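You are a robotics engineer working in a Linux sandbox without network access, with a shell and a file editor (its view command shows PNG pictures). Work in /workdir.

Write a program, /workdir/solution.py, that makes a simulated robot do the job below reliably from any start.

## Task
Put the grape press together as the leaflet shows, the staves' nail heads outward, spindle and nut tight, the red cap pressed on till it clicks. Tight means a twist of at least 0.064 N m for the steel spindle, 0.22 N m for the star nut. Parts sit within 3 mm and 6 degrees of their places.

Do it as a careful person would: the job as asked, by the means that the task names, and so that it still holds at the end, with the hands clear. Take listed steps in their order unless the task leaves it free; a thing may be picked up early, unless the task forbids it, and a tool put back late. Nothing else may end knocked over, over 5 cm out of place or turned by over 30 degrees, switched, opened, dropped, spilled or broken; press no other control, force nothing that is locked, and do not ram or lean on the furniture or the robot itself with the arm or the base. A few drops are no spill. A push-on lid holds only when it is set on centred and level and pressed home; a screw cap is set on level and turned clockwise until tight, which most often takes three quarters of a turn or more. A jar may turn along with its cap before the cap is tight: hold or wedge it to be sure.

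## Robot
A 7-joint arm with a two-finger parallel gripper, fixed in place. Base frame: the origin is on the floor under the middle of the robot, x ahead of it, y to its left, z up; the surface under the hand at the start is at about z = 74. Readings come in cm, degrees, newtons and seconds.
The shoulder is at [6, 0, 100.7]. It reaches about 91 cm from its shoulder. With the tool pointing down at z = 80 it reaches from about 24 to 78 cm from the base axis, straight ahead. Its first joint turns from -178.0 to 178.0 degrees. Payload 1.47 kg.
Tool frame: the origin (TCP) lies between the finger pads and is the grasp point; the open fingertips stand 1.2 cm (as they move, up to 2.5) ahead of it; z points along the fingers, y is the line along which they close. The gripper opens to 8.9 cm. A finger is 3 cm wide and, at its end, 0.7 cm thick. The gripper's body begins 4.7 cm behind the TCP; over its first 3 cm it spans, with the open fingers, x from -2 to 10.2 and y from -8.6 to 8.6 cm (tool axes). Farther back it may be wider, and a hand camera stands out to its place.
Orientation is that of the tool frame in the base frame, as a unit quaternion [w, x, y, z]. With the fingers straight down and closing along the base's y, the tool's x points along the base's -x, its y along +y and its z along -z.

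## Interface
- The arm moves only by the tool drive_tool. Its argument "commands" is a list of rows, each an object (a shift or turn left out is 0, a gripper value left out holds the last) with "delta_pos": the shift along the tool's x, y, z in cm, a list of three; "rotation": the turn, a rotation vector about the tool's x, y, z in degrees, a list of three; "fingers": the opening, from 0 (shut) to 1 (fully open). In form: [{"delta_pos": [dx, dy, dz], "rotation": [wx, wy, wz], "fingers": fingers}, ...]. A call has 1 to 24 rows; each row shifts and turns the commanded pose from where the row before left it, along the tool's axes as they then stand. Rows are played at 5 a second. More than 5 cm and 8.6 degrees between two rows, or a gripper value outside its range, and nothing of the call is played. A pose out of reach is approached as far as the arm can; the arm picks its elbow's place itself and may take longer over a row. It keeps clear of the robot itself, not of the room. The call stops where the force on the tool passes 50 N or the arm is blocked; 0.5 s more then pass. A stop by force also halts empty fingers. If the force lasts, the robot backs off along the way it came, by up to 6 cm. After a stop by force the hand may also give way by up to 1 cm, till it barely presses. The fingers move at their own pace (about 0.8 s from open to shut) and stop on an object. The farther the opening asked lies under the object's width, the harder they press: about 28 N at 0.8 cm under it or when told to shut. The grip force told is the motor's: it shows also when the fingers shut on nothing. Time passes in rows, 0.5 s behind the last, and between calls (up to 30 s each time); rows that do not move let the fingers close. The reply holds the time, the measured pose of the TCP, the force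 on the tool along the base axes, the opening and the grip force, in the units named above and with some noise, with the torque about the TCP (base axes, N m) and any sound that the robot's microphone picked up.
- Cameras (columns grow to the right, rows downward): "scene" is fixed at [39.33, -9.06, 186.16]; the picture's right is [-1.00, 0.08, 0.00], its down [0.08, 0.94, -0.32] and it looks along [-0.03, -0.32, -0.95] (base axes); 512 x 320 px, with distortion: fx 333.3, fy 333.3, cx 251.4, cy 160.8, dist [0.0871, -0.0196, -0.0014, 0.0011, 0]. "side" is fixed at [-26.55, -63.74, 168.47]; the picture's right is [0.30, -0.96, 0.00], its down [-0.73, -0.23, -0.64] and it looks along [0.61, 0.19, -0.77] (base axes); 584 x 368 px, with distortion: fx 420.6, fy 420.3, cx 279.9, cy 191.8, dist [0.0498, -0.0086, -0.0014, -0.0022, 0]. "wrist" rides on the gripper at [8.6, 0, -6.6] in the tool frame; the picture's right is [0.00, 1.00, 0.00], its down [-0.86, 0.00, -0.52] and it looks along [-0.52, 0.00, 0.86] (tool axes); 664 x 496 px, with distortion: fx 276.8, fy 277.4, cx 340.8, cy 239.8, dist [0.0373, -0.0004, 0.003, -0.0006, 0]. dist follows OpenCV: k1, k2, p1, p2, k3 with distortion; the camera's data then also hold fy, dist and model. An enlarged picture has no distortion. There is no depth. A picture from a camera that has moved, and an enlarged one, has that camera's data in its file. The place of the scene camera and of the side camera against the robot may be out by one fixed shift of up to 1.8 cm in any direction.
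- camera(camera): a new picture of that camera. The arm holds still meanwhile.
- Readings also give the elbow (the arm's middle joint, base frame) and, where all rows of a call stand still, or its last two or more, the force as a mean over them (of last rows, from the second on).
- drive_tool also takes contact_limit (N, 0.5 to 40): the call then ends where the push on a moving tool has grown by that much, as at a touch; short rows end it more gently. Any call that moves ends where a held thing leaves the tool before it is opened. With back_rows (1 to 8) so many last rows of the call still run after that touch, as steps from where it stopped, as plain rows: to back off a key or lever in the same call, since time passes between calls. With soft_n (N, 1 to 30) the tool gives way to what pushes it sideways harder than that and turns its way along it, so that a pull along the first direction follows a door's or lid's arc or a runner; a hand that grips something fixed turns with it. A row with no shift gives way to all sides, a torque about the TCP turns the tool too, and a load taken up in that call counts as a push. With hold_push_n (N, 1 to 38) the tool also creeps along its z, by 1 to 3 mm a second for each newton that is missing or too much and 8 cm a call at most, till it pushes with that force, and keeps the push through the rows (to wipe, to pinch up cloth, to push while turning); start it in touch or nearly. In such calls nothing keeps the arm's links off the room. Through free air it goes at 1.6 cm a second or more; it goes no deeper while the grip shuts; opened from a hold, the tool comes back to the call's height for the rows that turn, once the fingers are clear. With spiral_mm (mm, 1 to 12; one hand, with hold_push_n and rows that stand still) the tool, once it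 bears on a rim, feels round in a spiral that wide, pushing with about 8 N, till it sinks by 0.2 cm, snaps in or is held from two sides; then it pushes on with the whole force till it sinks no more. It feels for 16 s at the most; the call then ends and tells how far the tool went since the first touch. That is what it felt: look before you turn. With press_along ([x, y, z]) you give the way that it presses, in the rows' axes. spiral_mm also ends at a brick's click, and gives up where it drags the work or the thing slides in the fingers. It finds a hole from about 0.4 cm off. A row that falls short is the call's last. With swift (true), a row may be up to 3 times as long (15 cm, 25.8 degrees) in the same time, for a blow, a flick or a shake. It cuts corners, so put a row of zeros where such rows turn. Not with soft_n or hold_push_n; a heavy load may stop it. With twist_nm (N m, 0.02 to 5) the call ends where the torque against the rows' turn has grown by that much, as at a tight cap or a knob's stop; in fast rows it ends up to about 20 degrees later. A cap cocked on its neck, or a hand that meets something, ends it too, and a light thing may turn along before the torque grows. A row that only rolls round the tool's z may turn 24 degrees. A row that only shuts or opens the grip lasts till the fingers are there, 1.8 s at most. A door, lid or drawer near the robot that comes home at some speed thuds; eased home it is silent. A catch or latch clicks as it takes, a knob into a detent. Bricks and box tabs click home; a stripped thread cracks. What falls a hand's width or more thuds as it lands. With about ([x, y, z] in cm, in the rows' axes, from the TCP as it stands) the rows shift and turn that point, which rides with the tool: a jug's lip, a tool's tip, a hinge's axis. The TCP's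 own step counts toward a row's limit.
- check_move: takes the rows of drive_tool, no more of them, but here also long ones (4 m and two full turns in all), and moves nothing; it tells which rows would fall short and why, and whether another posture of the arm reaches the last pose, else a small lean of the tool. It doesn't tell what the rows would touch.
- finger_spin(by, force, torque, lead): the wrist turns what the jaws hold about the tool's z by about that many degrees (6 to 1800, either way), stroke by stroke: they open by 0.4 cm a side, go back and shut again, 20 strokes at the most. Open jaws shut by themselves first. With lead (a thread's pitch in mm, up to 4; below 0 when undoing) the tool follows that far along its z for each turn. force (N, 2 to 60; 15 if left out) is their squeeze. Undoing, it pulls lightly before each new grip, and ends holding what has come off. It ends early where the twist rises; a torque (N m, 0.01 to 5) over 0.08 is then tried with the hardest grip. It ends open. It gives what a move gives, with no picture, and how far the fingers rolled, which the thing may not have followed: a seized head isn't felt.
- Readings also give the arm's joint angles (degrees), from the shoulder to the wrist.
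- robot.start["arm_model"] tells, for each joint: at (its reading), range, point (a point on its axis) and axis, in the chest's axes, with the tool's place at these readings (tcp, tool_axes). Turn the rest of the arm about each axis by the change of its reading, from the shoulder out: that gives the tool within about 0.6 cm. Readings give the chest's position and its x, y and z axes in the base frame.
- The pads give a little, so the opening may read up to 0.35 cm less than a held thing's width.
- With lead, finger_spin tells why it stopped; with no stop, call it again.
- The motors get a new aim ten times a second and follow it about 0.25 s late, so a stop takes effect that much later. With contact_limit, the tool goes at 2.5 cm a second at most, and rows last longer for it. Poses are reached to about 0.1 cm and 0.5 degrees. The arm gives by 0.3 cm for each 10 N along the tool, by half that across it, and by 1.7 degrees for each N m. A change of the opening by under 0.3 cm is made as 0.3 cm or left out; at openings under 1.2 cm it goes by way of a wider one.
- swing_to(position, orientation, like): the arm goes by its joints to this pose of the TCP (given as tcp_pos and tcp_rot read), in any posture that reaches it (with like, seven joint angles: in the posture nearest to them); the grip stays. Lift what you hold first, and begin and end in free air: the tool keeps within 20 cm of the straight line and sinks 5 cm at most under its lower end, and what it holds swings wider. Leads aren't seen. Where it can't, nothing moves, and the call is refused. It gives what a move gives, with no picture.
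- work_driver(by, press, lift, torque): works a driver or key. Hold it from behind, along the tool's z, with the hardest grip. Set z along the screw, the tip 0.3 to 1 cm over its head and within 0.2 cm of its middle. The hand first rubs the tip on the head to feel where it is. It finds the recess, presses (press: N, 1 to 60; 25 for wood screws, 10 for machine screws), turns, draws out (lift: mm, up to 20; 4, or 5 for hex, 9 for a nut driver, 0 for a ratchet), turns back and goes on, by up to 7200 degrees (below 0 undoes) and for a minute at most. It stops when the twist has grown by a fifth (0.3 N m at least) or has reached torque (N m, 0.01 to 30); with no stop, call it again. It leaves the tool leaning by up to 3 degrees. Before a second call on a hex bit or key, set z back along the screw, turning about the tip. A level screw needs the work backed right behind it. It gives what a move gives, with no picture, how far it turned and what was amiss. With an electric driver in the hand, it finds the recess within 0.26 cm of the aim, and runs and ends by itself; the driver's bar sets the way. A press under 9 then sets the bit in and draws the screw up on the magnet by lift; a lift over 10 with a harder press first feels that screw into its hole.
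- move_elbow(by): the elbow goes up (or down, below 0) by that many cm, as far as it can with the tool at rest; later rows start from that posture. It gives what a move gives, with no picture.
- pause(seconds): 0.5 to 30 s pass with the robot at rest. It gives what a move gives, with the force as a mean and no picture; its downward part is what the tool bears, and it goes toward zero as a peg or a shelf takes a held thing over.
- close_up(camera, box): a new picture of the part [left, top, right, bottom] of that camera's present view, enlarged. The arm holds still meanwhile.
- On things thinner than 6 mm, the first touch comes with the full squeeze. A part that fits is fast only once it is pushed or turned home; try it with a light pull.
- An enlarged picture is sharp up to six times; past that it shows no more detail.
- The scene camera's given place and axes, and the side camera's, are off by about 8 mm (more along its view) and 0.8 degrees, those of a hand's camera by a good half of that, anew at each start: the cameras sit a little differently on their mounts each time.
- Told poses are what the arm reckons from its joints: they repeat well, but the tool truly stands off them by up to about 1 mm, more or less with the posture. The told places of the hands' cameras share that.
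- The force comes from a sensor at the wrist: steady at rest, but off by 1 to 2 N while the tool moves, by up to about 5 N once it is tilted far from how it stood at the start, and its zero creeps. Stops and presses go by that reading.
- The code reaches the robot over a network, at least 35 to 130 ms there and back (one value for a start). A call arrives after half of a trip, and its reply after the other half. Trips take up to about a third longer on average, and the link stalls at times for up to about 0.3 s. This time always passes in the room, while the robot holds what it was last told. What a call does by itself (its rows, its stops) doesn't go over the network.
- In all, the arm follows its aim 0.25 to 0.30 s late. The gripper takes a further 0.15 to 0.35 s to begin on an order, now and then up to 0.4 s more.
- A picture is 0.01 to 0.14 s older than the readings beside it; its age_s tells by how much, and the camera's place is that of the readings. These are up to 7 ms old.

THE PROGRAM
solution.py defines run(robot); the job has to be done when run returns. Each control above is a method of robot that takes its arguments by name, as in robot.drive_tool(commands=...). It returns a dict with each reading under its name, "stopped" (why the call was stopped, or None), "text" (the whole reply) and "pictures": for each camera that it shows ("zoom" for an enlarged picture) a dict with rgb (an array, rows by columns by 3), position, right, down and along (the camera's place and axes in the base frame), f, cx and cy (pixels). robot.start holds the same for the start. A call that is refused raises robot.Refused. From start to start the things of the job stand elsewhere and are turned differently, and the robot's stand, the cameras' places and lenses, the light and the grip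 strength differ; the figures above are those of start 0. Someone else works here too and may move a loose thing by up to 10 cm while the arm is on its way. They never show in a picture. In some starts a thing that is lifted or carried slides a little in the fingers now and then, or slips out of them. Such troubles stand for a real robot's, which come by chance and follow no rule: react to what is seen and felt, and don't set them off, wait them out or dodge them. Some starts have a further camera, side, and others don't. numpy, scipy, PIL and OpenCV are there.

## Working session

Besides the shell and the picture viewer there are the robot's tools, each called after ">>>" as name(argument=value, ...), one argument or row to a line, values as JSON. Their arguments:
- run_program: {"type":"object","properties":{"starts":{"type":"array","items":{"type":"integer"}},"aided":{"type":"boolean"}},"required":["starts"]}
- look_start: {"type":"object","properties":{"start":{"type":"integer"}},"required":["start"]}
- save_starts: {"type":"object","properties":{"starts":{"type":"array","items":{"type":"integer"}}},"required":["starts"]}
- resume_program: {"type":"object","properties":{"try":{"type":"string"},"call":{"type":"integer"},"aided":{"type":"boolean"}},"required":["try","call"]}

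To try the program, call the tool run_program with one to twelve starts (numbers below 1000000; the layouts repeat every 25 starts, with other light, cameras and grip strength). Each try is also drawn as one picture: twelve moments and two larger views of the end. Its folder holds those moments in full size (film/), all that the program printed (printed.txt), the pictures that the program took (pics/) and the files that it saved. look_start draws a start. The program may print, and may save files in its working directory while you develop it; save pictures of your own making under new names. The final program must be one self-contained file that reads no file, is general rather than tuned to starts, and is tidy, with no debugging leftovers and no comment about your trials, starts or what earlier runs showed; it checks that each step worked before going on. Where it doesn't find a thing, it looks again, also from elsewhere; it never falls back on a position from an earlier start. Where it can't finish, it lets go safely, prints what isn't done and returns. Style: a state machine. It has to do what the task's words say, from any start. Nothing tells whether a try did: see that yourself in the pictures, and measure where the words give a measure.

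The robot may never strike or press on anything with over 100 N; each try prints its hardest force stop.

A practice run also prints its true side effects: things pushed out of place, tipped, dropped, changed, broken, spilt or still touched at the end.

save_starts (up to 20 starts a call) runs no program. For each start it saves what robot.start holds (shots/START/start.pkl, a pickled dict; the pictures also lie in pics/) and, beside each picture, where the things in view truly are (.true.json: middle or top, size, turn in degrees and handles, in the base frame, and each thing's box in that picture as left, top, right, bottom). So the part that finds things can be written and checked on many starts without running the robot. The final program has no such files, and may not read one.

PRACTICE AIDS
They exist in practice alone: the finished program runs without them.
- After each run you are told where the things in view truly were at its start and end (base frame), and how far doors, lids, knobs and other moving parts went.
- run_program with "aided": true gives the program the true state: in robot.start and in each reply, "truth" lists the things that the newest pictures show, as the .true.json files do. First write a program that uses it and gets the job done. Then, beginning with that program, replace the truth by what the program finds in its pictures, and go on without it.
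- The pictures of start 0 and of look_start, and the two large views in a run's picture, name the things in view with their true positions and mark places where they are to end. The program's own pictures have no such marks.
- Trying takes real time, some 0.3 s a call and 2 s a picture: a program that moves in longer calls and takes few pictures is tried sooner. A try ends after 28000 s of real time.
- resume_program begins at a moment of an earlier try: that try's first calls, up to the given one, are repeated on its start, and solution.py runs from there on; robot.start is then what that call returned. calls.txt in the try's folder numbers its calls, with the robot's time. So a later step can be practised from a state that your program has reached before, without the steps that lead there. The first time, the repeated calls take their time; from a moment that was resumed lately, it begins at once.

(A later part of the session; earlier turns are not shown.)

```bash
cd /workdir; cat dev/p3_view.py dev/p5_arm.py dev/e8.py
```

```text
# ---------------------------------------------------------------- pictures and edge fitting

MOUNT = pose((8.64, 0, -6.64), np.array([[0, -0.8557, -0.5175], [1, 0, 0], [0, -0.5175, 0.8557]]))


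class View:
    """A picture with its lens, the camera's pose and, for the wrist camera, the tool's pose."""

    def __init__(self, pic, tcp=None, mount=MOUNT, opening=8.9):
        self.rgb = pic["rgb"]
        self.soft = cv2.GaussianBlur(np.sqrt(self.rgb.astype(np.float32) + 8) * 16, (0, 0), 0.9)
        self.h, self.w = self.rgb.shape[:2]
        self.f = np.array([pic["f"], pic.get("fy", pic["f"])], float)
        self.c = np.array([pic["cx"], pic["cy"]], float)
        self.dist = np.array(pic.get("dist", np.zeros(5)), float)
        axes = np.array([pic["right"], pic["down"], pic["along"]], float).T
        self.cam = pose(pic["position"], Rotation.from_matrix(axes).as_matrix())
        self.tool, self.opening = None, opening
        if tcp is not None:
            self.tool = pose(tcp, Rotation.from_matrix(axes @ MOUNT[:3, :3].T).as_matrix())
            self.cam = self.tool @ mount

    def pixels(self, Q):
        """Pixel places of points given in the camera's axes."""
        xy = Q[..., :2] / np.maximum(Q[..., 2:], 1e-3)
        k1, k2, p1, p2, _ = self.dist
        x, y = np.clip(xy[..., 0], -3, 3), np.clip(xy[..., 1], -3, 3)
        r2 = x * x + y * y
        g = 1 + k1 * r2 + k2 * np.minimum(r2, 2) ** 2
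        xd = x * g + 2 * p1 * x * y + p2 * (r2 + 2 * x * x)
        yd = y * g + 2 * p2 * x * y + p1 * (r2 + 2 * y * y)
        return np.stack([xd, yd], -1) * self.f + self.c

    def project(self, P):
        return self.pixels(apply(inv(self.cam), P))

    def inside(self, uv, margin=2):
        return ((uv >= margin) & (uv <= np.array([self.w, self.h]) - 1 - margin)).all(-1)

    def on_level(self, uv, z):
        """Where the rays through pixels meet the level z."""
        K = np.array([[self.f[0], 0, self.c[0]], [0, self.f[1], self.c[1]], [0, 0, 1]])
        xy = cv2.undistortPoints(np.array(uv, float).reshape(-1, 1, 2), K, self.dist)[:, 0]
        d = np.c_[xy, np.ones(len(xy))] @ self.cam[:3, :3].T
        return self.cam[:3, 3] + d * ((z - self.cam[2, 3]) / np.minimum(d[:, 2:], -1e-3))

    def sample(self, image, uv):
        uv = uv.astype(np.float32)
        return cv2.remap(image, uv[..., 0], uv[..., 1], cv2.INTER_LINEAR, borderMode=cv2.BORDER_REPLICATE)


class Trace:
    """Points along the visible edges of a mesh in one view, and where the picture shows those edges."""

    def __init__(self, view, mesh, T, covers=(), most=500):
        """T is the mesh's pose in the camera's axes; covers are (mesh, pose) pairs in the same axes."""
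        self.view = view
        eye = inv(T)[:3, 3]
        E, outline = mesh.edges(eye)
        ends = apply(T, mesh.V[E])
        px = view.pixels(ends)
        length = np.linalg.norm(px[:, 1] - px[:, 0], axis=1) * (ends[..., 2].min(1) > 1)
        count = np.ceil(length / max(5.0, length.sum() / (2 * most)) - 0.25).astype(int)
        k = np.repeat(np.arange(len(E)), count)
        t = ((np.arange(len(k)) - np.repeat(np.cumsum(count) - count, count) + 0.5) / count[k])[:, None]
        P = mesh.V[E[k, 0]] * (1 - t) + mesh.V[E[k, 1]] * t
        Q = apply(T, P)
        ok = view.inside(view.pixels(Q), 4)
        ok[ok] = ~mesh.hides(eye, P[ok])
        for other, U in covers:
            ok[ok] = ~other.hides(inv(U)[:3, 3], apply(inv(U), Q[ok]))
        k = k[ok]
        self.E, self.t, self.P, self.outline = E[k], t[ok], P[ok], outline[k]
        self.uv = view.pixels(Q[ok])
        self.along = unit(px[k, 1] - px[k, 0])
        self.across = self.along[:, ::-1] * (1, -1)
        self.scale = view.f[0] / np.median(Q[ok, 2]) if ok.any() else 1.0

    def search(self, reach):
        """Finds the nearest clear edge within `reach` cm across each point."""
        self.reach = max(2.5, reach * self.scale)
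        n = int(np.ceil(self.reach)) + 2
        self.found, self.weight = self.uv.copy(), np.zeros(len(self.uv))
        if not len(self.uv):
            return self
        steps = np.arange(-n, n + 1)
        line = self.uv[:, None] + steps[None, :, None] * self.across[:, None]
        tone = sum(self.view.sample(self.view.soft, line + s * self.along[:, None]) for s in (-1.5, 0, 1.5)) / 3
        g = np.linalg.norm(tone[:, 2:] - tone[:, :-2], axis=2) / 2
        left, mid, right = g[:, :-2], g[:, 1:-1], g[:, 2:]
        offset = steps[2:-2] + 0.5 * (right - left) / np.maximum(2 * mid - left - right, 1e-6)
        peak = (mid > left) & (mid >= right) & (mid > 1.6)
        merit = np.where(peak, np.sqrt(np.minimum(mid, 14)) * np.exp(-2 * np.clip(offset / self.reach, -3, 3) ** 2), 0)
        rows, best = np.arange(len(merit)), merit.argmax(1)
        hit = merit[rows, best] > 0
        self.found = self.uv + np.where(hit, offset[rows, best], 0)[:, None] * self.across
        self.weight = hit * np.minimum(mid[rows, best] / 8, 1)
        return self

    def errors(self, T):
        return ((self.view.pixels(apply(T, self.P)) - self.found) * self.across).sum(1)


def fit_edges(sigma, scene, reaches, most=500):
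    """Fits parameters, zero at first and spread by sigma, so that meshes match the pictures' edges.

    scene(x) lists (view, mesh, pose in the camera's axes, covers). Returns x, the share of
    matching edge points for each entry, and the spread of x.
    """
    sigma = np.asarray(sigma, float)
    x, free = np.zeros(len(sigma)), np.nonzero(sigma)[0]
    for reach in reaches:
        traces = [Trace(*entry, most=most).search(reach) for entry in scene(x)]
        weight = np.concatenate([t.weight for t in traces])
        width = np.concatenate([np.full(len(t.weight), max(0.6, t.reach / 4)) for t in traces])

        def errors(y):
            return np.concatenate([t.errors(entry[2]) for t, entry in zip(traces, scene(y))])

        e = errors(x)
        J = np.stack([(errors(x + 1e-3 * (np.arange(len(x)) == i)) - e) / 1e-3 for i in free], 1)
        step = np.zeros(len(free))
        for _ in range(5):
            w = 0.15 * weight / (1 + ((e + J @ step) / width) ** 2) ** 2 / width ** 2
            H = J.T @ (J * w[:, None]) + np.diag(sigma[free] ** -2.0)
            step = -np.linalg.solve(H, J.T @ (w * e) + x[free] / sigma[free] ** 2)
        x[free] += step
    spread = np.zeros(len(x))
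    spread[free] = np.sqrt(np.diag(np.linalg.inv(H)))
    shares = [float(((np.abs(t.errors(entry[2])) < max(1.2, 0.04 * t.scale)) & (t.weight > 0)).sum() / max(len(t.P), 25))
              for t, entry in zip(traces, scene(x))]
    return x, shares, spread




# ---------------------------------------------------------------- the arm

DOWN = turn(y=180)
FULL_OPENING = 8.9


class Trouble(Exception):
    """A step did not go as planned."""


class Dropped(Trouble):
    """The thing in the hand has left it."""


class Chain:
    """The arm's joints: where they put the tool, and which angles reach a pose."""

    def __init__(self, start):
        model = start["arm_model"]
        chest = pose(start["chest position"], np.array(start["chest axes"]).T)
        self.zero, self.range = np.array(model["at"]), np.array(model["range"])
        self.points = apply(chest, model["point"])
        self.axes = unit(np.array(model["axis"]) @ chest[:3, :3].T)
        self.tool = chest @ pose(model["tcp"], Rotation.from_matrix(np.array(model["tool_axes"]).T).as_matrix())
        self.shoulder = self.points[0]

    def forward(self, Q):
        """Tool poses, joint places and joint axes for rows of joint angles."""
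        T, step = np.tile(np.eye(4), (2, len(Q), 1, 1))
        places, axes = [], []
        for point, axis, angle in zip(self.points, self.axes, np.radians(Q - self.zero).T):
            places.append(T[:, :3, :3] @ point + T[:, :3, 3])
            axes.append(T[:, :3, :3] @ axis)
            step[:, :3, :3] = Rotation.from_rotvec(angle[:, None] * axis).as_matrix()
            step[:, :3, 3] = point - step[:, :3, :3] @ point
            T = T @ step
        return T @ self.tool, np.stack(places, 1), np.stack(axes, 1)

    def polar(self, T):
        """Bearing, distance, height, outward lean, sideways lean and roll of a tool pose."""
        d = T[:2, 3] - self.shoulder[:2]
        bearing = np.degrees(np.arctan2(d[1], d[0]))
        U = turn(z=-bearing) @ T
        axis = np.cross((0, 0, -1), U[:3, 2])
        lean = unit(axis) * np.degrees(np.arccos(np.clip(-U[2, 2], -1, 1)))
        roll = wrap(yaw_of(inv(turn(*lean) @ DOWN) @ U) + 180)
        return np.array([bearing, np.linalg.norm(d), T[2, 3], -lean[1], lean[0], roll])

    def from_polar(self, bearing, distance, height, outward=0.0, sideways=0.0, roll=0.0):
        return (flat(*self.shoulder[:2], height, bearing) @ shift(distance)
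                @ turn(sideways, -outward) @ DOWN @ turn(z=roll - 180))

    def distance(self, T):
        return np.linalg.norm(T[..., :2, 3] - self.shoulder[:2], axis=-1)

    def solve(self, goals):
        """Joint angles for tool poses, elbow up, and whether each is reached with room to spare."""
        goals = np.array(goals)
        Q = np.array([(p[0], p[1] - 40, 0, 200 - 1.8 * p[1], 0, 60 - p[3], p[5]) for p in map(self.polar, goals)])
        Q[:, 3] = np.maximum(Q[:, 3], 65)
        for _ in range(40):
            T, places, axes = self.forward(Q)
            turned = Rotation.from_matrix(goals[:, :3, :3] @ T[:, :3, :3].transpose(0, 2, 1)).as_rotvec()
            error = np.c_[(goals[:, :3, 3] - T[:, :3, 3]) / 30, turned][..., None]
            Jt = np.concatenate([np.cross(axes, T[:, None, :3, 3] - places) / 30, axes], 2)
            J = Jt.transpose(0, 2, 1)
            Ji = Jt @ np.linalg.inv(J @ Jt + 2e-4 * np.eye(6))
            ease = -np.radians(Q * (0, 0, 0.3, 0, 0.1, 0, 0))[..., None]
            step = (Ji @ (error - J @ ease) + ease)[..., 0]
            Q += np.degrees(step) * np.minimum(1, 0.35 / np.maximum(np.abs(step).max(1, keepdims=True), 1e-9))
            Q[:, 3] = np.maximum(Q[:, 3], 27)
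        within = ((Q > self.range[:, 0] + 8) & (Q < self.range[:, 1] - 8)).all(1)
        return Q, within & (np.linalg.norm(error[..., 0], axis=1) < 0.004)


class Arm:
    """The robot's controls, with the commanded pose (aim) and the last readings."""

    def __init__(self, robot):
        self.robot, self.chain, self.mount = robot, Chain(robot.start), MOUNT
        self.heard, self.loaded = [], False
        self.read(robot.start)
        self.aim = self.tool

    def read(self, reply):
        self.reply = reply
        self.tool = pose(reply["tcp_pos"], Rotation.from_quat(np.roll(reply["tcp_rot"], -1)).as_matrix())
        self.force = np.array(reply.get("mean force", reply["ft_force"]), float)
        self.width, self.joints = reply["gripper_width"], np.array(reply["joint angles"])
        if reply.get("heard"):
            self.heard.append(str(reply["heard"]))
        stopped = reply.get("stopped")
        if self.loaded and stopped and "left the tool" in stopped:
            self.loaded, self.aim = False, self.tool
            raise Dropped("it slipped out of the fingers")
        return stopped

    def follow(self, poses, **options):
        """Plays one row for each pose. Returns why the robot stopped early, or None."""
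        for first in range(0, len(poses), 24):
            part = [self.aim] + list(poses[first:first + 24])
            steps = [inv(a) @ b for a, b in zip(part, part[1:])]
            rows = [{"delta_pos": s[:3, 3].tolist(), "rotation": rotvec(s).tolist()} for s in steps]
            stopped = self.read(self.robot.drive_tool(commands=rows, **options))
            self.aim = self.tool if stopped or "hold_push_n" in options else part[-1]
            if stopped:
                return stopped
        return None

    def line(self, *goals, step=4.5, angle=8.0, **options):
        """Straight moves through the goals, in rows of at most `step` cm and `angle` degrees."""
        poses = [self.aim]
        for goal in goals:
            start = poses[-1]
            way, spin = goal[:3, 3] - start[:3, 3], rotvec(inv(start) @ goal)
            n = int(np.ceil(max(np.linalg.norm(way) / step, np.linalg.norm(spin) / angle, 1e-6)))
            poses += [shift(*(way * k / n)) @ start @ turn(*(spin * k / n)) for k in range(1, n + 1)]
        return self.follow(poses[1:], **options)

    def roll(self, by, angle=22.5, sink=0.0, **options):
        n = int(np.ceil(abs(by) / angle))
        return self.follow([self.aim @ flat(0, 0, sink * k / n, by * k / n) for k in range(1, n + 1)], **options)

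    def rest(self, rows=2, **options):
        return self.follow([self.aim] * rows, **options)

    def fingers(self, width):
        self.read(self.robot.drive_tool(commands=[{"fingers": float(np.clip(width / FULL_OPENING, 0, 1))}]))

    def swing(self, goal, like):
        orientation = np.roll(Rotation.from_matrix(goal[:3, :3]).as_quat(), 1)
        try:
            stopped = self.read(self.robot.swing_to(
                position=goal[:3, 3].tolist(), orientation=orientation.tolist(), like=like.tolist()))
        except self.robot.Refused as refusal:
            return str(refusal)
        self.aim = self.tool if stopped else goal
        return stopped

    def picture(self, points=None):
        """A wrist picture, enlarged to frame the points if there are any."""
        if points is not None:
            lens = View(self.robot.start["pictures"]["wrist"])
            size = np.array([lens.w, lens.h], float)
            uv = np.clip(lens.pixels(apply(inv(self.tool @ self.mount), points)), 0, size)
            half = size / 2 * np.clip(((uv.max(0) - uv.min(0) + 24) / size).max(), 0.2, 1)
            if half[0] < 0.4 * size[0]:
                middle = np.clip((uv.max(0) + uv.min(0)) / 2, half, size - half)
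                reply = self.robot.close_up(camera="wrist", box=[int(v) for v in np.r_[middle - half, middle + half]])
                return View(reply["pictures"]["zoom"], self.tool[:3, 3], self.mount, self.width)
        return View(self.robot.camera(camera="wrist")["pictures"]["wrist"], self.tool[:3, 3], self.mount, self.width)

def run(robot):
    import pickle,time
    t0=time.time(); arm=Arm(robot); c=arm.chain; shots=[]
    def shot(n):
        shots.append((n,robot.camera(camera='wrist')['pictures']['wrist'],arm.tool[:3,3],arm.tool[:3,:3],arm.joints))
    def go(p):
        a=c.polar(arm.aim); a[5]=arm.joints[6]+wrap(a[5]-arm.joints[6]); p=np.array(p,float)
        s=arm.line(*[c.from_polar(*(a+(p-a)*t)) for t in np.linspace(0,1,int(np.abs(p-a).max()/6.5)+2)[1:]])
        print(s,arm.joints.round(),c.solve([arm.aim])[0].round(),arm.reply['t'])
    sc=View(robot.start['pictures']['scene']); m=sc.on_level([sc.c],TABLE)[0]; az=c.polar(shift(*m)@DOWN)[0]
    pan=[t for t in robot.start['truth'] if 'pan' in t['name']][0]; P=flat(*pan['centre'][:2],74,pan['yaw'])@shift(-4.9); pa=c.polar(P@DOWN); print(az,pa[:2])
    arm.line(shift(z=8)@arm.aim)
    for d in (0,-28,28):
        go((az+d,55,112,31,0,0)); shot('over')
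    r=min(pa[1],60)
    go((pa[0],r-3,100,0,0,-100)); shot('cal'); go((pa[0],r-5,92,12,0,0)); shot('cal'); go((pa[0],r-3,100,0,0,100)); shot('cal')
    pickle.dump(shots,open('shots.pkl','wb')); print(time.time()-t0)
```

```bash
cd /workdir; cat dev/dv.py dev/m4.py dev/m6.py dev/m8.py dev/look.sh dev/mont.py; nproc; free -g
```

```text
import sys,pickle,os
D='/workdir/dev/'
for _f in sorted(os.listdir(D)):
    if _f[0]=='p' and _f[1].isdigit() and _f.endswith('.py'): exec(compile(open(D+_f).read(),D+_f,'exec'))
from mont import mont
np.set_printoptions(precision=3,suppress=True,linewidth=200)
def load(run,mount=MOUNT):
    S=pickle.load(open(f'/workdir/runs/{run}/shots.pkl','rb'))
    V=[View(s[1],s[2],mount) for s in S]
    for v,s in zip(V,S): v.name=s[0]
    return V
def overlay(v,items,k=1,crop=None,covers=()):
    im=cv2.resize(v.rgb,None,fx=k,fy=k,interpolation=cv2.INTER_CUBIC)
    for mesh,T in items:
        t=Trace(v,mesh,inv(v.cam)@T,covers,most=1500)
        for u,a in zip(t.uv,t.along):
            p=(u+0.5)*k-0.5
            cv2.line(im,tuple(np.int32((p-a*k*0.7)*16)),tuple(np.int32((p+a*k*0.7)*16)),(0,255,255),1,cv2.LINE_AA,4)
    return im
def fit_shape(build,par,free,groups,mount_sigma=0,reaches=(.4,.3,.2,.12,.08,.05,.04,.04),verbose=True,psig=(1,1,0,0,0,5)):
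    """groups: list of dict(views, T, name); build(name,par)->Mesh"""
    from scipy.optimize import least_squares
    ng=len(groups); x=np.zeros(len(free)+6*ng+6)
    sig=np.r_[[0.3]*len(free),np.concatenate([g.get('sig',psig) for g in groups]),np.ones(6)*mount_sigma]
    fr=np.nonzero(sig)[0]
    def state(x):
        p=dict(par); p.update({k:par[k]+x[i] for i,k in enumerate(free)})
        out=[];cache={}
        for gi,g in enumerate(groups):
            if g['name'] not in cache: cache[g['name']]=build(g['name'],p)
            m=cache[g['name']]; T=g['T']@nudge(x[len(free)+6*gi:])
            for v in g['views']: out.append((v,m,inv(v.cam@nudge(x[-6:]))@T))
        return p,out
    for reach in reaches:
        tr=[Trace(*e,most=800).search(reach) for e in state(x)[1]]
        def err(x):
            o=[]
            for t,(v,m,T) in zip(tr,state(x)[1]):
                t.P=m.V[t.E[:,0]]*(1-t.t)+m.V[t.E[:,1]]*t.t; o.append(t.errors(T))
            return np.concatenate(o)
        e=err(x); J=np.stack([(err(x+1e-3*(np.arange(len(x))==i))-e)/1e-3 for i in fr],1)
        wt=np.concatenate([t.weight for t in tr]); wd=np.concatenate([np.full(len(t.weight),max(.8,t.reach/3)) for t in tr]); st=np.zeros(len(fr))
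        for _ in range(6):
            w=.15*wt/(1+((e+J@st)/wd)**2)**2/wd**2
            H=J.T@(J*w[:,None])+np.diag(sig[fr]**-2.); st=-np.linalg.solve(H,J.T@(w*e)+x[fr]/sig[fr]**2)
        x[fr]+=st
    sp=np.zeros(len(x)); sp[fr]=np.sqrt(np.diag(np.linalg.inv(H)))
    e=err(x); p=state(x)[0]
    if verbose:
        print('inl',np.mean((abs(e)<1.2)&(wt>0)),'med',np.median(abs(e[wt>0])))
        print({k:(round(float(p[k]),3),round(float(sp[i]),3)) for i,k in enumerate(free)})
    Ts=[g['T']@nudge(x[len(free)+6*gi:]) for gi,g in enumerate(groups)]
    if verbose:
        for T in Ts: print(T[:3,3],round(yaw_of(T),2),round(tilt_of(T),2))
        if mount_sigma: print('mount',x[-6:],sp[-6:])
    return p,Ts,x[-6:]
def ortho(v,T,x0,x1,y0,y1,res=40,grid=1):
    xs=np.arange(x0,x1,1/res); ys=np.arange(y1,y0,-1/res)
    P=np.dstack([*np.meshgrid(xs,ys),np.zeros((len(ys),len(xs)))])
    im=v.sample(v.rgb,v.project(apply(T,P))).copy()
    if grid:
        for x in np.arange(np.ceil(x0),x1,grid):
            for y in np.arange(np.ceil(y0),y1,grid):
                cv2.circle(im,(int((x-x0)*res),int((y1-y)*res)),2 if (x==0 or y==0) else 1,(0,255,255) if x%5 or y%5 else (255,255,0),-1)
    return im
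def tri(obs):
    A=np.zeros((3,3));b=np.zeros(3)
    for v,uv in obs:
        d=unit(v.on_level([uv],0)[0]-v.cam[:3,3]); Pm=np.eye(3)-np.outer(d,d); A+=Pm;b+=Pm@v.cam[:3,3]
    p=np.linalg.solve(A,b); return p,[np.round(v.project(p)-uv,1) for v,uv in obs]
from dv import *
M=np.load('../tmp/M4b.npy')
V=load('006_start4',M); W=load('007_start4',M)
def dec(a): return a/np.cos(np.radians(18))
def build(n,p):
    g=type('P',(),p)
    if n=='pan':
        S=[box(g.bx0,g.bx1,-g.by,g.by,0,g.bz),
           lathe([(g.ro,g.rz0),(g.ro,g.rz),(g.ri,g.rz),(g.ri,g.rz0)],24,7.5,True),
           lathe([(8.6,6.4),(8.6,g.fz),(g.hole,g.fz),(g.hole,6.4)],24,7.5,True),
           lathe([(dec(g.a0+.4),6.9),(dec(g.a0+.4),g.tz-.15),(dec(g.a1),g.tz),(dec(g.a0),g.tz),(dec(g.a0),6.9)],10,0,True),
           lathe([(dec(g.a3),6.9),(dec(g.a3),g.tz),(dec(g.a2),g.tz),(dec(g.a3-.4),g.tz-.15),(dec(g.a3-.4),6.9)],10,0,True),
           loft([level(rect(8.5,g.sx1,-g.sy,g.sy),g.sz0),level(rect(8.5,g.sx1,-g.sy,g.sy),g.sz),level(rect(g.sc-g.sh,g.sc+g.sh,-g.sh,g.sh),g.sz),level(rect(g.sc-g.sh,g.sc+g.sh,-g.sh,g.sh),g.sz0)],False),
           moved(lathe([(g.co,1.1),(g.co,g.cz),(g.ci,g.cz),(g.ci,1.1)],32,0,True),shift(g.cx))]
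        for k in range(10): S.append(moved(prism(np.array([(g.w0,-g.wy0),(g.w1,-g.wy1),(g.w1,g.wy1),(g.w0,g.wy0)]),6.9,g.wz),turn(z=36*k)))
        for k in range(4):
            S.append(moved(lathe([(g.br,1.5),(g.br,g.boz)],12),turn(z=45+90*k)@shift(g.bo)))
        return Mesh(S,[moved(loft([level(rect(9,10.4,-.9,.9),1.2),level(rect(6.5,8.5,-.9,.9),6.4)]),turn(z=45+90*k)) for k in range(4)])
    if n=='plate': return Mesh([lathe([(g.pr,0),(g.pr,g.ph),(g.pc,g.ph),(g.pi,g.ph-.12),(g.pi,0)],40,0,True)])
    if n=='grid': return Mesh([lathe([(g.gr,0),(g.gr,g.gh)],48),lathe([(g.hr,1),(g.hr,g.hh),(g.hi,g.hh),(g.hi,1)],32,hollow=True)])
    if n=='hoop': return Mesh([lathe([(g.oo,0),(g.oo,g.oh),(g.oi,g.oh),(g.oi,0)],48,0,True)]+[moved(box(6.5,g.lx,-g.ly,g.ly,g.lz0,g.lz),turn(z=a)) for a in (0,180)])
    if n=='cap': return Mesh([lathe([(g.kr,0),(g.kr,g.kh),(g.kt,g.kz)],32)])
    if n=='cup': return Mesh([lathe([(g.u0,0),(g.u1,g.uz1),(g.u2,g.uz),(g.u3,g.uz),(g.u0-.3,.3)],36,0,True),lathe([(g.u0-.1,0),(g.u0-.1,.3)],12)])
    if n=='nut': return Mesh([lathe([(g.nr,0),(g.nr,g.nh),(g.ni,g.nh),(g.ni,0)],32,0,True)]+[moved(box(1,g.nx,-g.ny,g.ny,g.nz0,g.nz),turn(z=a)) for a in (0,90,180,270)])
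    if n=='spin': return Mesh([lathe([(g.tr,0),(g.tr,g.th)],36),lathe([(g.tb,1),(g.tb,g.tbh)],24),lathe([(g.sr,2),(g.sr,g.st-.15),(g.sr-.1,g.st)],24)])
    if n=='board':
        a=np.linspace(np.arcsin(g.dy/g.dr),np.pi-np.arcsin(g.dy/g.dr),19); arc=g.dr*np.c_[np.cos(a),np.sin(a)]
        poly=np.vstack([arc,[(-g.dnx,g.dy),(-g.dnx,g.dny),(g.dnx,g.dny),(g.dnx,g.dy)]])
        return Mesh([prism(poly,0,g.dh),box(-g.ex,g.ex,g.ey0,g.ey1,g.dh-.02,g.ez)])
par=dict(bx0=-10,bx1=19.8,by=9.8,bz=1.2,ro=9.1,ri=8.5,rz=8.6,rz0=6.2,fz=7,hole=.48,a0=4.75,a1=5.0,a2=6.4,a3=6.7,tz=8.4,sx1=11.8,sy=1.25,sz0=4,sz=5.8,sc=10.55,sh=.68,
 co=2.8,ci=2.45,cz=1.6,cx=16,w0=5.4,w1=6.6,wy0=.1,wy1=.5,wz=8.4,br=.47,bo=10.5,boz=2.1,
 pr=2.75,ph=1,pc=.75,pi=.63,gr=4.7,gh=1.5,hr=1.1,hh=3.4,hi=.63,oo=6.7,oi=6.2,oh=1.4,lx=9.4,ly=.5,lz0=0,lz=1.4,kr=1,kh=1.5,kt=.65,kz=1.9,
 u0=2.1,u1=2.6,uz1=2.5,u2=2.7,uz=4.6,u3=2.45,nr=1.3,nh=1.8,ni=.62,nx=2.6,ny=.48,nz0=.2,nz=1.7,tr=3,th=1.2,tb=1.2,tbh=4,sr=.55,st=15.9,
 dy=.1,dr=5.1,dnx=1.25,dny=1.3,dh=1.1,ex=2,ey0=1.4,ey1=2.8,ez=8)
nm=lambda L,*n:[v for v in L if v.name in n]
G=[dict(name='pan',T=flat(57.93,11.4,74,-94),views=nm(V,'pan','base','pan_full')+nm(W,'pan_full')+nm(W,'pand')[::2]),
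 dict(name='plate',T=flat(39.7,-1.6,74),views=nm(V,'plate')),dict(name='grid',T=flat(67.6,-23.6,74),views=nm(V,'grid')),
 dict(name='hoop',T=flat(38.2,17.5,74,-86),views=nm(V,'hoop')),dict(name='cap',T=flat(33.4,-7.2,74),views=nm(V,'cap')),
 dict(name='cup',T=flat(33.6,-14.7,74),views=nm(V,'cup')),dict(name='nut',T=flat(43,-14.5,74,20),views=nm(V,'nut')),
 dict(name='spin',T=flat(43.18,-27.55,74),views=nm(V,'spin')),dict(name='board',T=flat(54.7,-19.2,74,-157+180)@shift(0,-2.6),views=nm(V,'board'))]
if __name__=='__main__':
    c=V[45].on_level([(208/380*664,(1002-852)/284*498),(283/380*664,(985-852)/284*498)],75.8); print(c)
    G[6]['T']=flat(*c[0,:2],74,np.degrees(np.arctan2(*(c[1]-c[0])[1::-1])))
    G[4]['T']=flat(*V[36].on_level([((1335-1140)/380*664,(437-284)/284*498)],75.9)[0,:2],74)
    G[5]['T']=flat(*V[39].on_level([((575-380)/380*664,(735-568)/284*498)],78.6)[0,:2],74)
    c=V[55].on_level([((625-475)*1.398,(595-355)*1.398),((828-475)*1.398,(543-355)*1.398)],75.1); print(c)
    G[8]['T']=flat(*c.mean(0)[:2],74,np.degrees(np.arctan2(*(c[1]-c[0])[1::-1])))
    for g in G:
        keys=[k for k in par if np.abs(build(g['name'],{**par,k:par[k]+.01}).V-build(g['name'],par).V).max()>0]
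        print('==',g['name'])
        p,Ts,m=fit_shape(build,par,[],[g],reaches=(.4,.25,.15),verbose=False); g['T']=Ts[0]
        par,Ts,m=fit_shape(build,par,keys,[g],reaches=(.25,.15,.1,.07,.05,.04) if g['name']=='pan' else (.5,.35,.25,.15,.1,.07,.05,.04)); g['T']=Ts[0]
    pickle.dump((par,[g['T'] for g in G]),open('../tmp/par.pkl','wb'))
    mont([overlay(v,[(build(g['name'],par),g['T'])]) for g in G for v in g['views'][1:3]],5,size=(400,300))
from m4 import *
M=np.load('../tmp/M4c.npy')
for v in V+W: v.cam=v.tool@M
def side_prism(yz,x0,x1):
    yz=np.array(yz,float); return loft([np.c_[np.full(len(yz),x),yz] for x in (x0,x1)])
def stave(g):
    def ring(z,x,y0,y1): return level(rect(-x,x,y0,y1),z)
    return loft([ring(0,g.w,-g.t,g.t),ring(g.sh,g.w,-g.t,g.t),ring(g.sh+g.sh2,g.w,g.yo,g.t),ring(g.h-g.ch,g.w,g.yo,g.t),ring(g.h,g.w-g.cx,g.yo+g.cy0,g.t-g.cy1)])
def build2(n,p):
    g=type('P',(),p)
    if n=='pan':
        S=[lathe([(dec(g.a4),6.9),(dec(g.a4),g.tz-g.ch),(dec(g.a1),g.tz),(dec(g.a0),g.tz),(dec(g.a0),6.9)],10,0,True),
           lathe([(dec(g.a3),6.9),(dec(g.a3),g.tz),(dec(g.a2),g.tz),(dec(g.a5),g.tz-g.ch),(dec(g.a5),6.9)],10,0,True),
           lathe([(5.3,g.fz-1),(5.3,g.fz),(g.hole,g.fz),(g.hole,g.fz-1)],24,7.5,True),
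           lathe([(9.19,6.3),(9.19,8.18),(8.665,8.18),(8.665,6.3)],24,7.5,True)]
        tr=lambda y0,y1: np.array([(g.w0,-y0),(g.w1,-y1),(g.w1,y1),(g.w0,y0)])
        for k in range(10): S.append(moved(loft([level(tr(g.wy0,g.wy1),6.9),level(tr(g.wy0,g.wy1),g.wz-g.ch),level(tr(g.wy0-g.wc,g.wy1-g.wc),g.wz)]),turn(z=36*k)))
        return Mesh(S,[lathe([(8.7,6.4),(8.7,7),(5.2,7),(5.2,6.4)],24,7.5,True)])
    if n=='stave': return Mesh([stave(g)],[box(-3,3,-3,3,0,1.2)])
    if n=='rack':
        return Mesh([box(g.x0,g.x1,g.y0,g.y1,0,g.z),moved(box(-g.hs,g.hs,-g.hs,g.hs,1.9,g.z+.002),shift(g.hx,g.hy))]+[moved(stave(g),shift(x,y,.8)) for x in(-2.5,2.5) for y in (-10,-5,0,5,10)])
    if n=='spout':
        return Mesh([box(g.x0,g.x1,-g.y,g.y,g.z0,g.z1),box(g.x0,g.x1,g.yi,g.y,g.z1-.01,g.z2),box(g.x0,g.x1,-g.y,-g.yi,g.z1-.01,g.z2),box(-g.p,g.p,-g.p,g.p,0,g.z0+.01)])
if __name__=='__main__':
    pp=dict(a0=4.78,a1=5.04,a4=5.19,a5=6.33,a2=6.48,a3=6.74,tz=8.6,ch=.2,fz=7,hole=.5,w0=5.42,w1=6.62,wy0=.24,wy1=.65,wc=.15,wz=8.6)
    GG=[dict(name='pan',T=flat(57.91,11.39,74,-93.69),views=[v],sig=(.03,.03,.02,.05,.05,.05)) for v in nm(V,'pan')+nm(W,'pand')]
    pp,Ts,m=fit_shape(build2,pp,list(pp),GG,reaches=(.06,.05,.04,.03),verbose=False); print({k:round(float(v),3) for k,v in pp.items()})
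    ims=[overlay(GG[i]['views'][0],[(build2('pan',pp),Ts[i])],k=1) for i in (5,9)]
    pr=dict(w=1.4,t=.52,sh=7.2,sh2=.02,yo=-.25,h=8.8,ch=.3,cx=.1,cy0=.2,cy1=.02,x0=-5,x1=5,y0=-17,y1=12.5,z=2,hs=.65,hx=-1.5,hy=-15)
    T=flat(57.27,40.35,74,-80); print(apply(inv(T),[42.314,39.219,76.03]), apply(inv(T),V[15].on_level([(1150-664,337),(987-664,424)],76)),apply(inv(T),V[13].on_level([(398,465)],76)))
    pr['hx'],pr['hy']=apply(inv(T),[42.314,39.219,76.03])[:2]; c=apply(inv(T),V[15].on_level([(1150-664,337),(987-664,424)],76)); pr['x1'],pr['x0']=c[:,0]; pr['y0']=c[:,1].mean()
    g=dict(name='rack',T=T,views=nm(V,'rack','rack_full')+nm(W,'stave','rack_full'))
    pr,Ts,m=fit_shape(build2,pr,['y1','x0','x1','y0'],[g],reaches=(1,.5,.3,.2),verbose=False);g['T']=Ts[0]
    g['views']=nm(V,'rack')+nm(W,'stave')
    pr,Ts,m=fit_shape(build2,pr,list(pr),[g],reaches=(.3,.2,.1,.06,.05,.04,.03))
    ims+=[overlay(v,[(build2('rack',pr),Ts[0])],k=1) for v in (W[19],W[25],W[23],V[19])]
    mont(ims,3)
    for nme,o in dict(a=[(20,1176-664,871-496),(22,177,1279-992),(21,1722-1328,922-496),(23,1135-664,1241-992)],b=[(20,1174-664,782-496),(22,217,1203-992),(21,1620-1328,947-496),(23,1021-664,1228-992)],c=[(20,939-664,750-496),(21,1565-1328,711-496),(22,437,1218-992),(23,981-664,1287-992)]).items():
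        for sel in ([0,2],[1,3]): print(nme,tri([(V[o[i][0]],o[i][1:]) for i in sel]))
from m6 import *
T=np.array([[ 0.867,0.356,0.348,57.32 ],[-0.323,0.934,-0.151,27.852],[-0.379,0.019,0.925,74.552],[0,0,0,1]]); T[:3,:3]=Rotation.from_matrix(T[:3,:3]).as_matrix()
T=T@shift(-.566,0,1.507)
def b3(n,p):
    g=type('P',(),p)
    sq=lambda r,z: level(rect(-r,r,-r,r),z)
    return Mesh([box(0,g.x1,-g.y,g.y,0,g.z1),box(0,g.x1,g.yi,g.y,g.z1-.01,g.z2),box(0,g.x1,-g.y,-g.yi,g.z1-.01,g.z2),moved(loft([sq(g.p-g.c,-g.l),sq(g.p,-g.l+g.cz),sq(g.p,0.05)]),shift(g.px)@turn(y=g.a*10))])
for px,a,l in ((1.1,0,1.8),(1.0,-.5,1.8),(1.2,.3,1.7)):
    ps=dict(x1=5.6,y=1.255,yi=1.004,z1=.3,z2=1.48,p=.6,c=.15,l=l,cz=.2,px=px,a=a)
    g=dict(name='spout',T=T,views=nm(V,'spout'),sig=(1,1,1,5,5,5))
    ps,Ts,m=fit_shape(b3,ps,list(ps),[g],reaches=(.2,.15,.1,.06,.05,.04,.03))
    print(Ts[0]); print(np.sort(apply(Ts[0],b3('spout',ps).V)[:,2].round(2))[:8])
mont([overlay(v,[(b3('spout',ps),Ts[0])],k=2)[150:750,250:1100] for v in g['views']],2,size=(680,480))
#!/bin/bash
cd /workdir; python3 dev/mont.py runs/$1 $2 ${3:-4} m; python3 -c "
import cv2;m=cv2.imread('tmp/m.png');f=min(1,1600/m.shape[1]);cv2.imwrite('tmp/m.png',cv2.resize(m,None,fx=f,fy=f,interpolation=cv2.INTER_AREA))"
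import pickle, numpy as np, cv2, sys
def mont(ims,cols=2,out='/workdir/tmp/m.png',size=None,labels=None,rgb=True):
    size=size or (ims[0].shape[1],ims[0].shape[0])
    ims=[cv2.resize(np.ascontiguousarray(i),size,interpolation=cv2.INTER_AREA if i.shape[1]>size[0] else cv2.INTER_CUBIC) for i in ims]
    if labels:
        for i,l in zip(ims,labels): cv2.putText(i,str(l),(4,16),0,0.55,(255,255,0),2)
    while len(ims)%cols: ims.append(ims[0]*0)
    m=np.vstack([np.hstack(ims[i:i+cols]) for i in range(0,len(ims),cols)])
    cv2.imwrite(out,m[:,:,::-1] if rgb else m)
if __name__=='__main__':
    S=pickle.load(open(sys.argv[1]+'/shots.pkl','rb'))
    sel=[(i,s) for i,s in enumerate(S) if s[0] in sys.argv[2].split(',')]
    cols=int(sys.argv[3]) if len(sys.argv)>3 else 2
    mont([s[1]['rgb'] for i,s in sel],cols,labels=[i for i,s in sel],size=(664,496),out='/workdir/tmp/'+(sys.argv[4] if len(sys.argv)>4 else 'm')+'.png')
2
               total        used        free      shared  buff/cache   available
Mem:               3           0           3           0           0           3
Swap:              0           0           0
```

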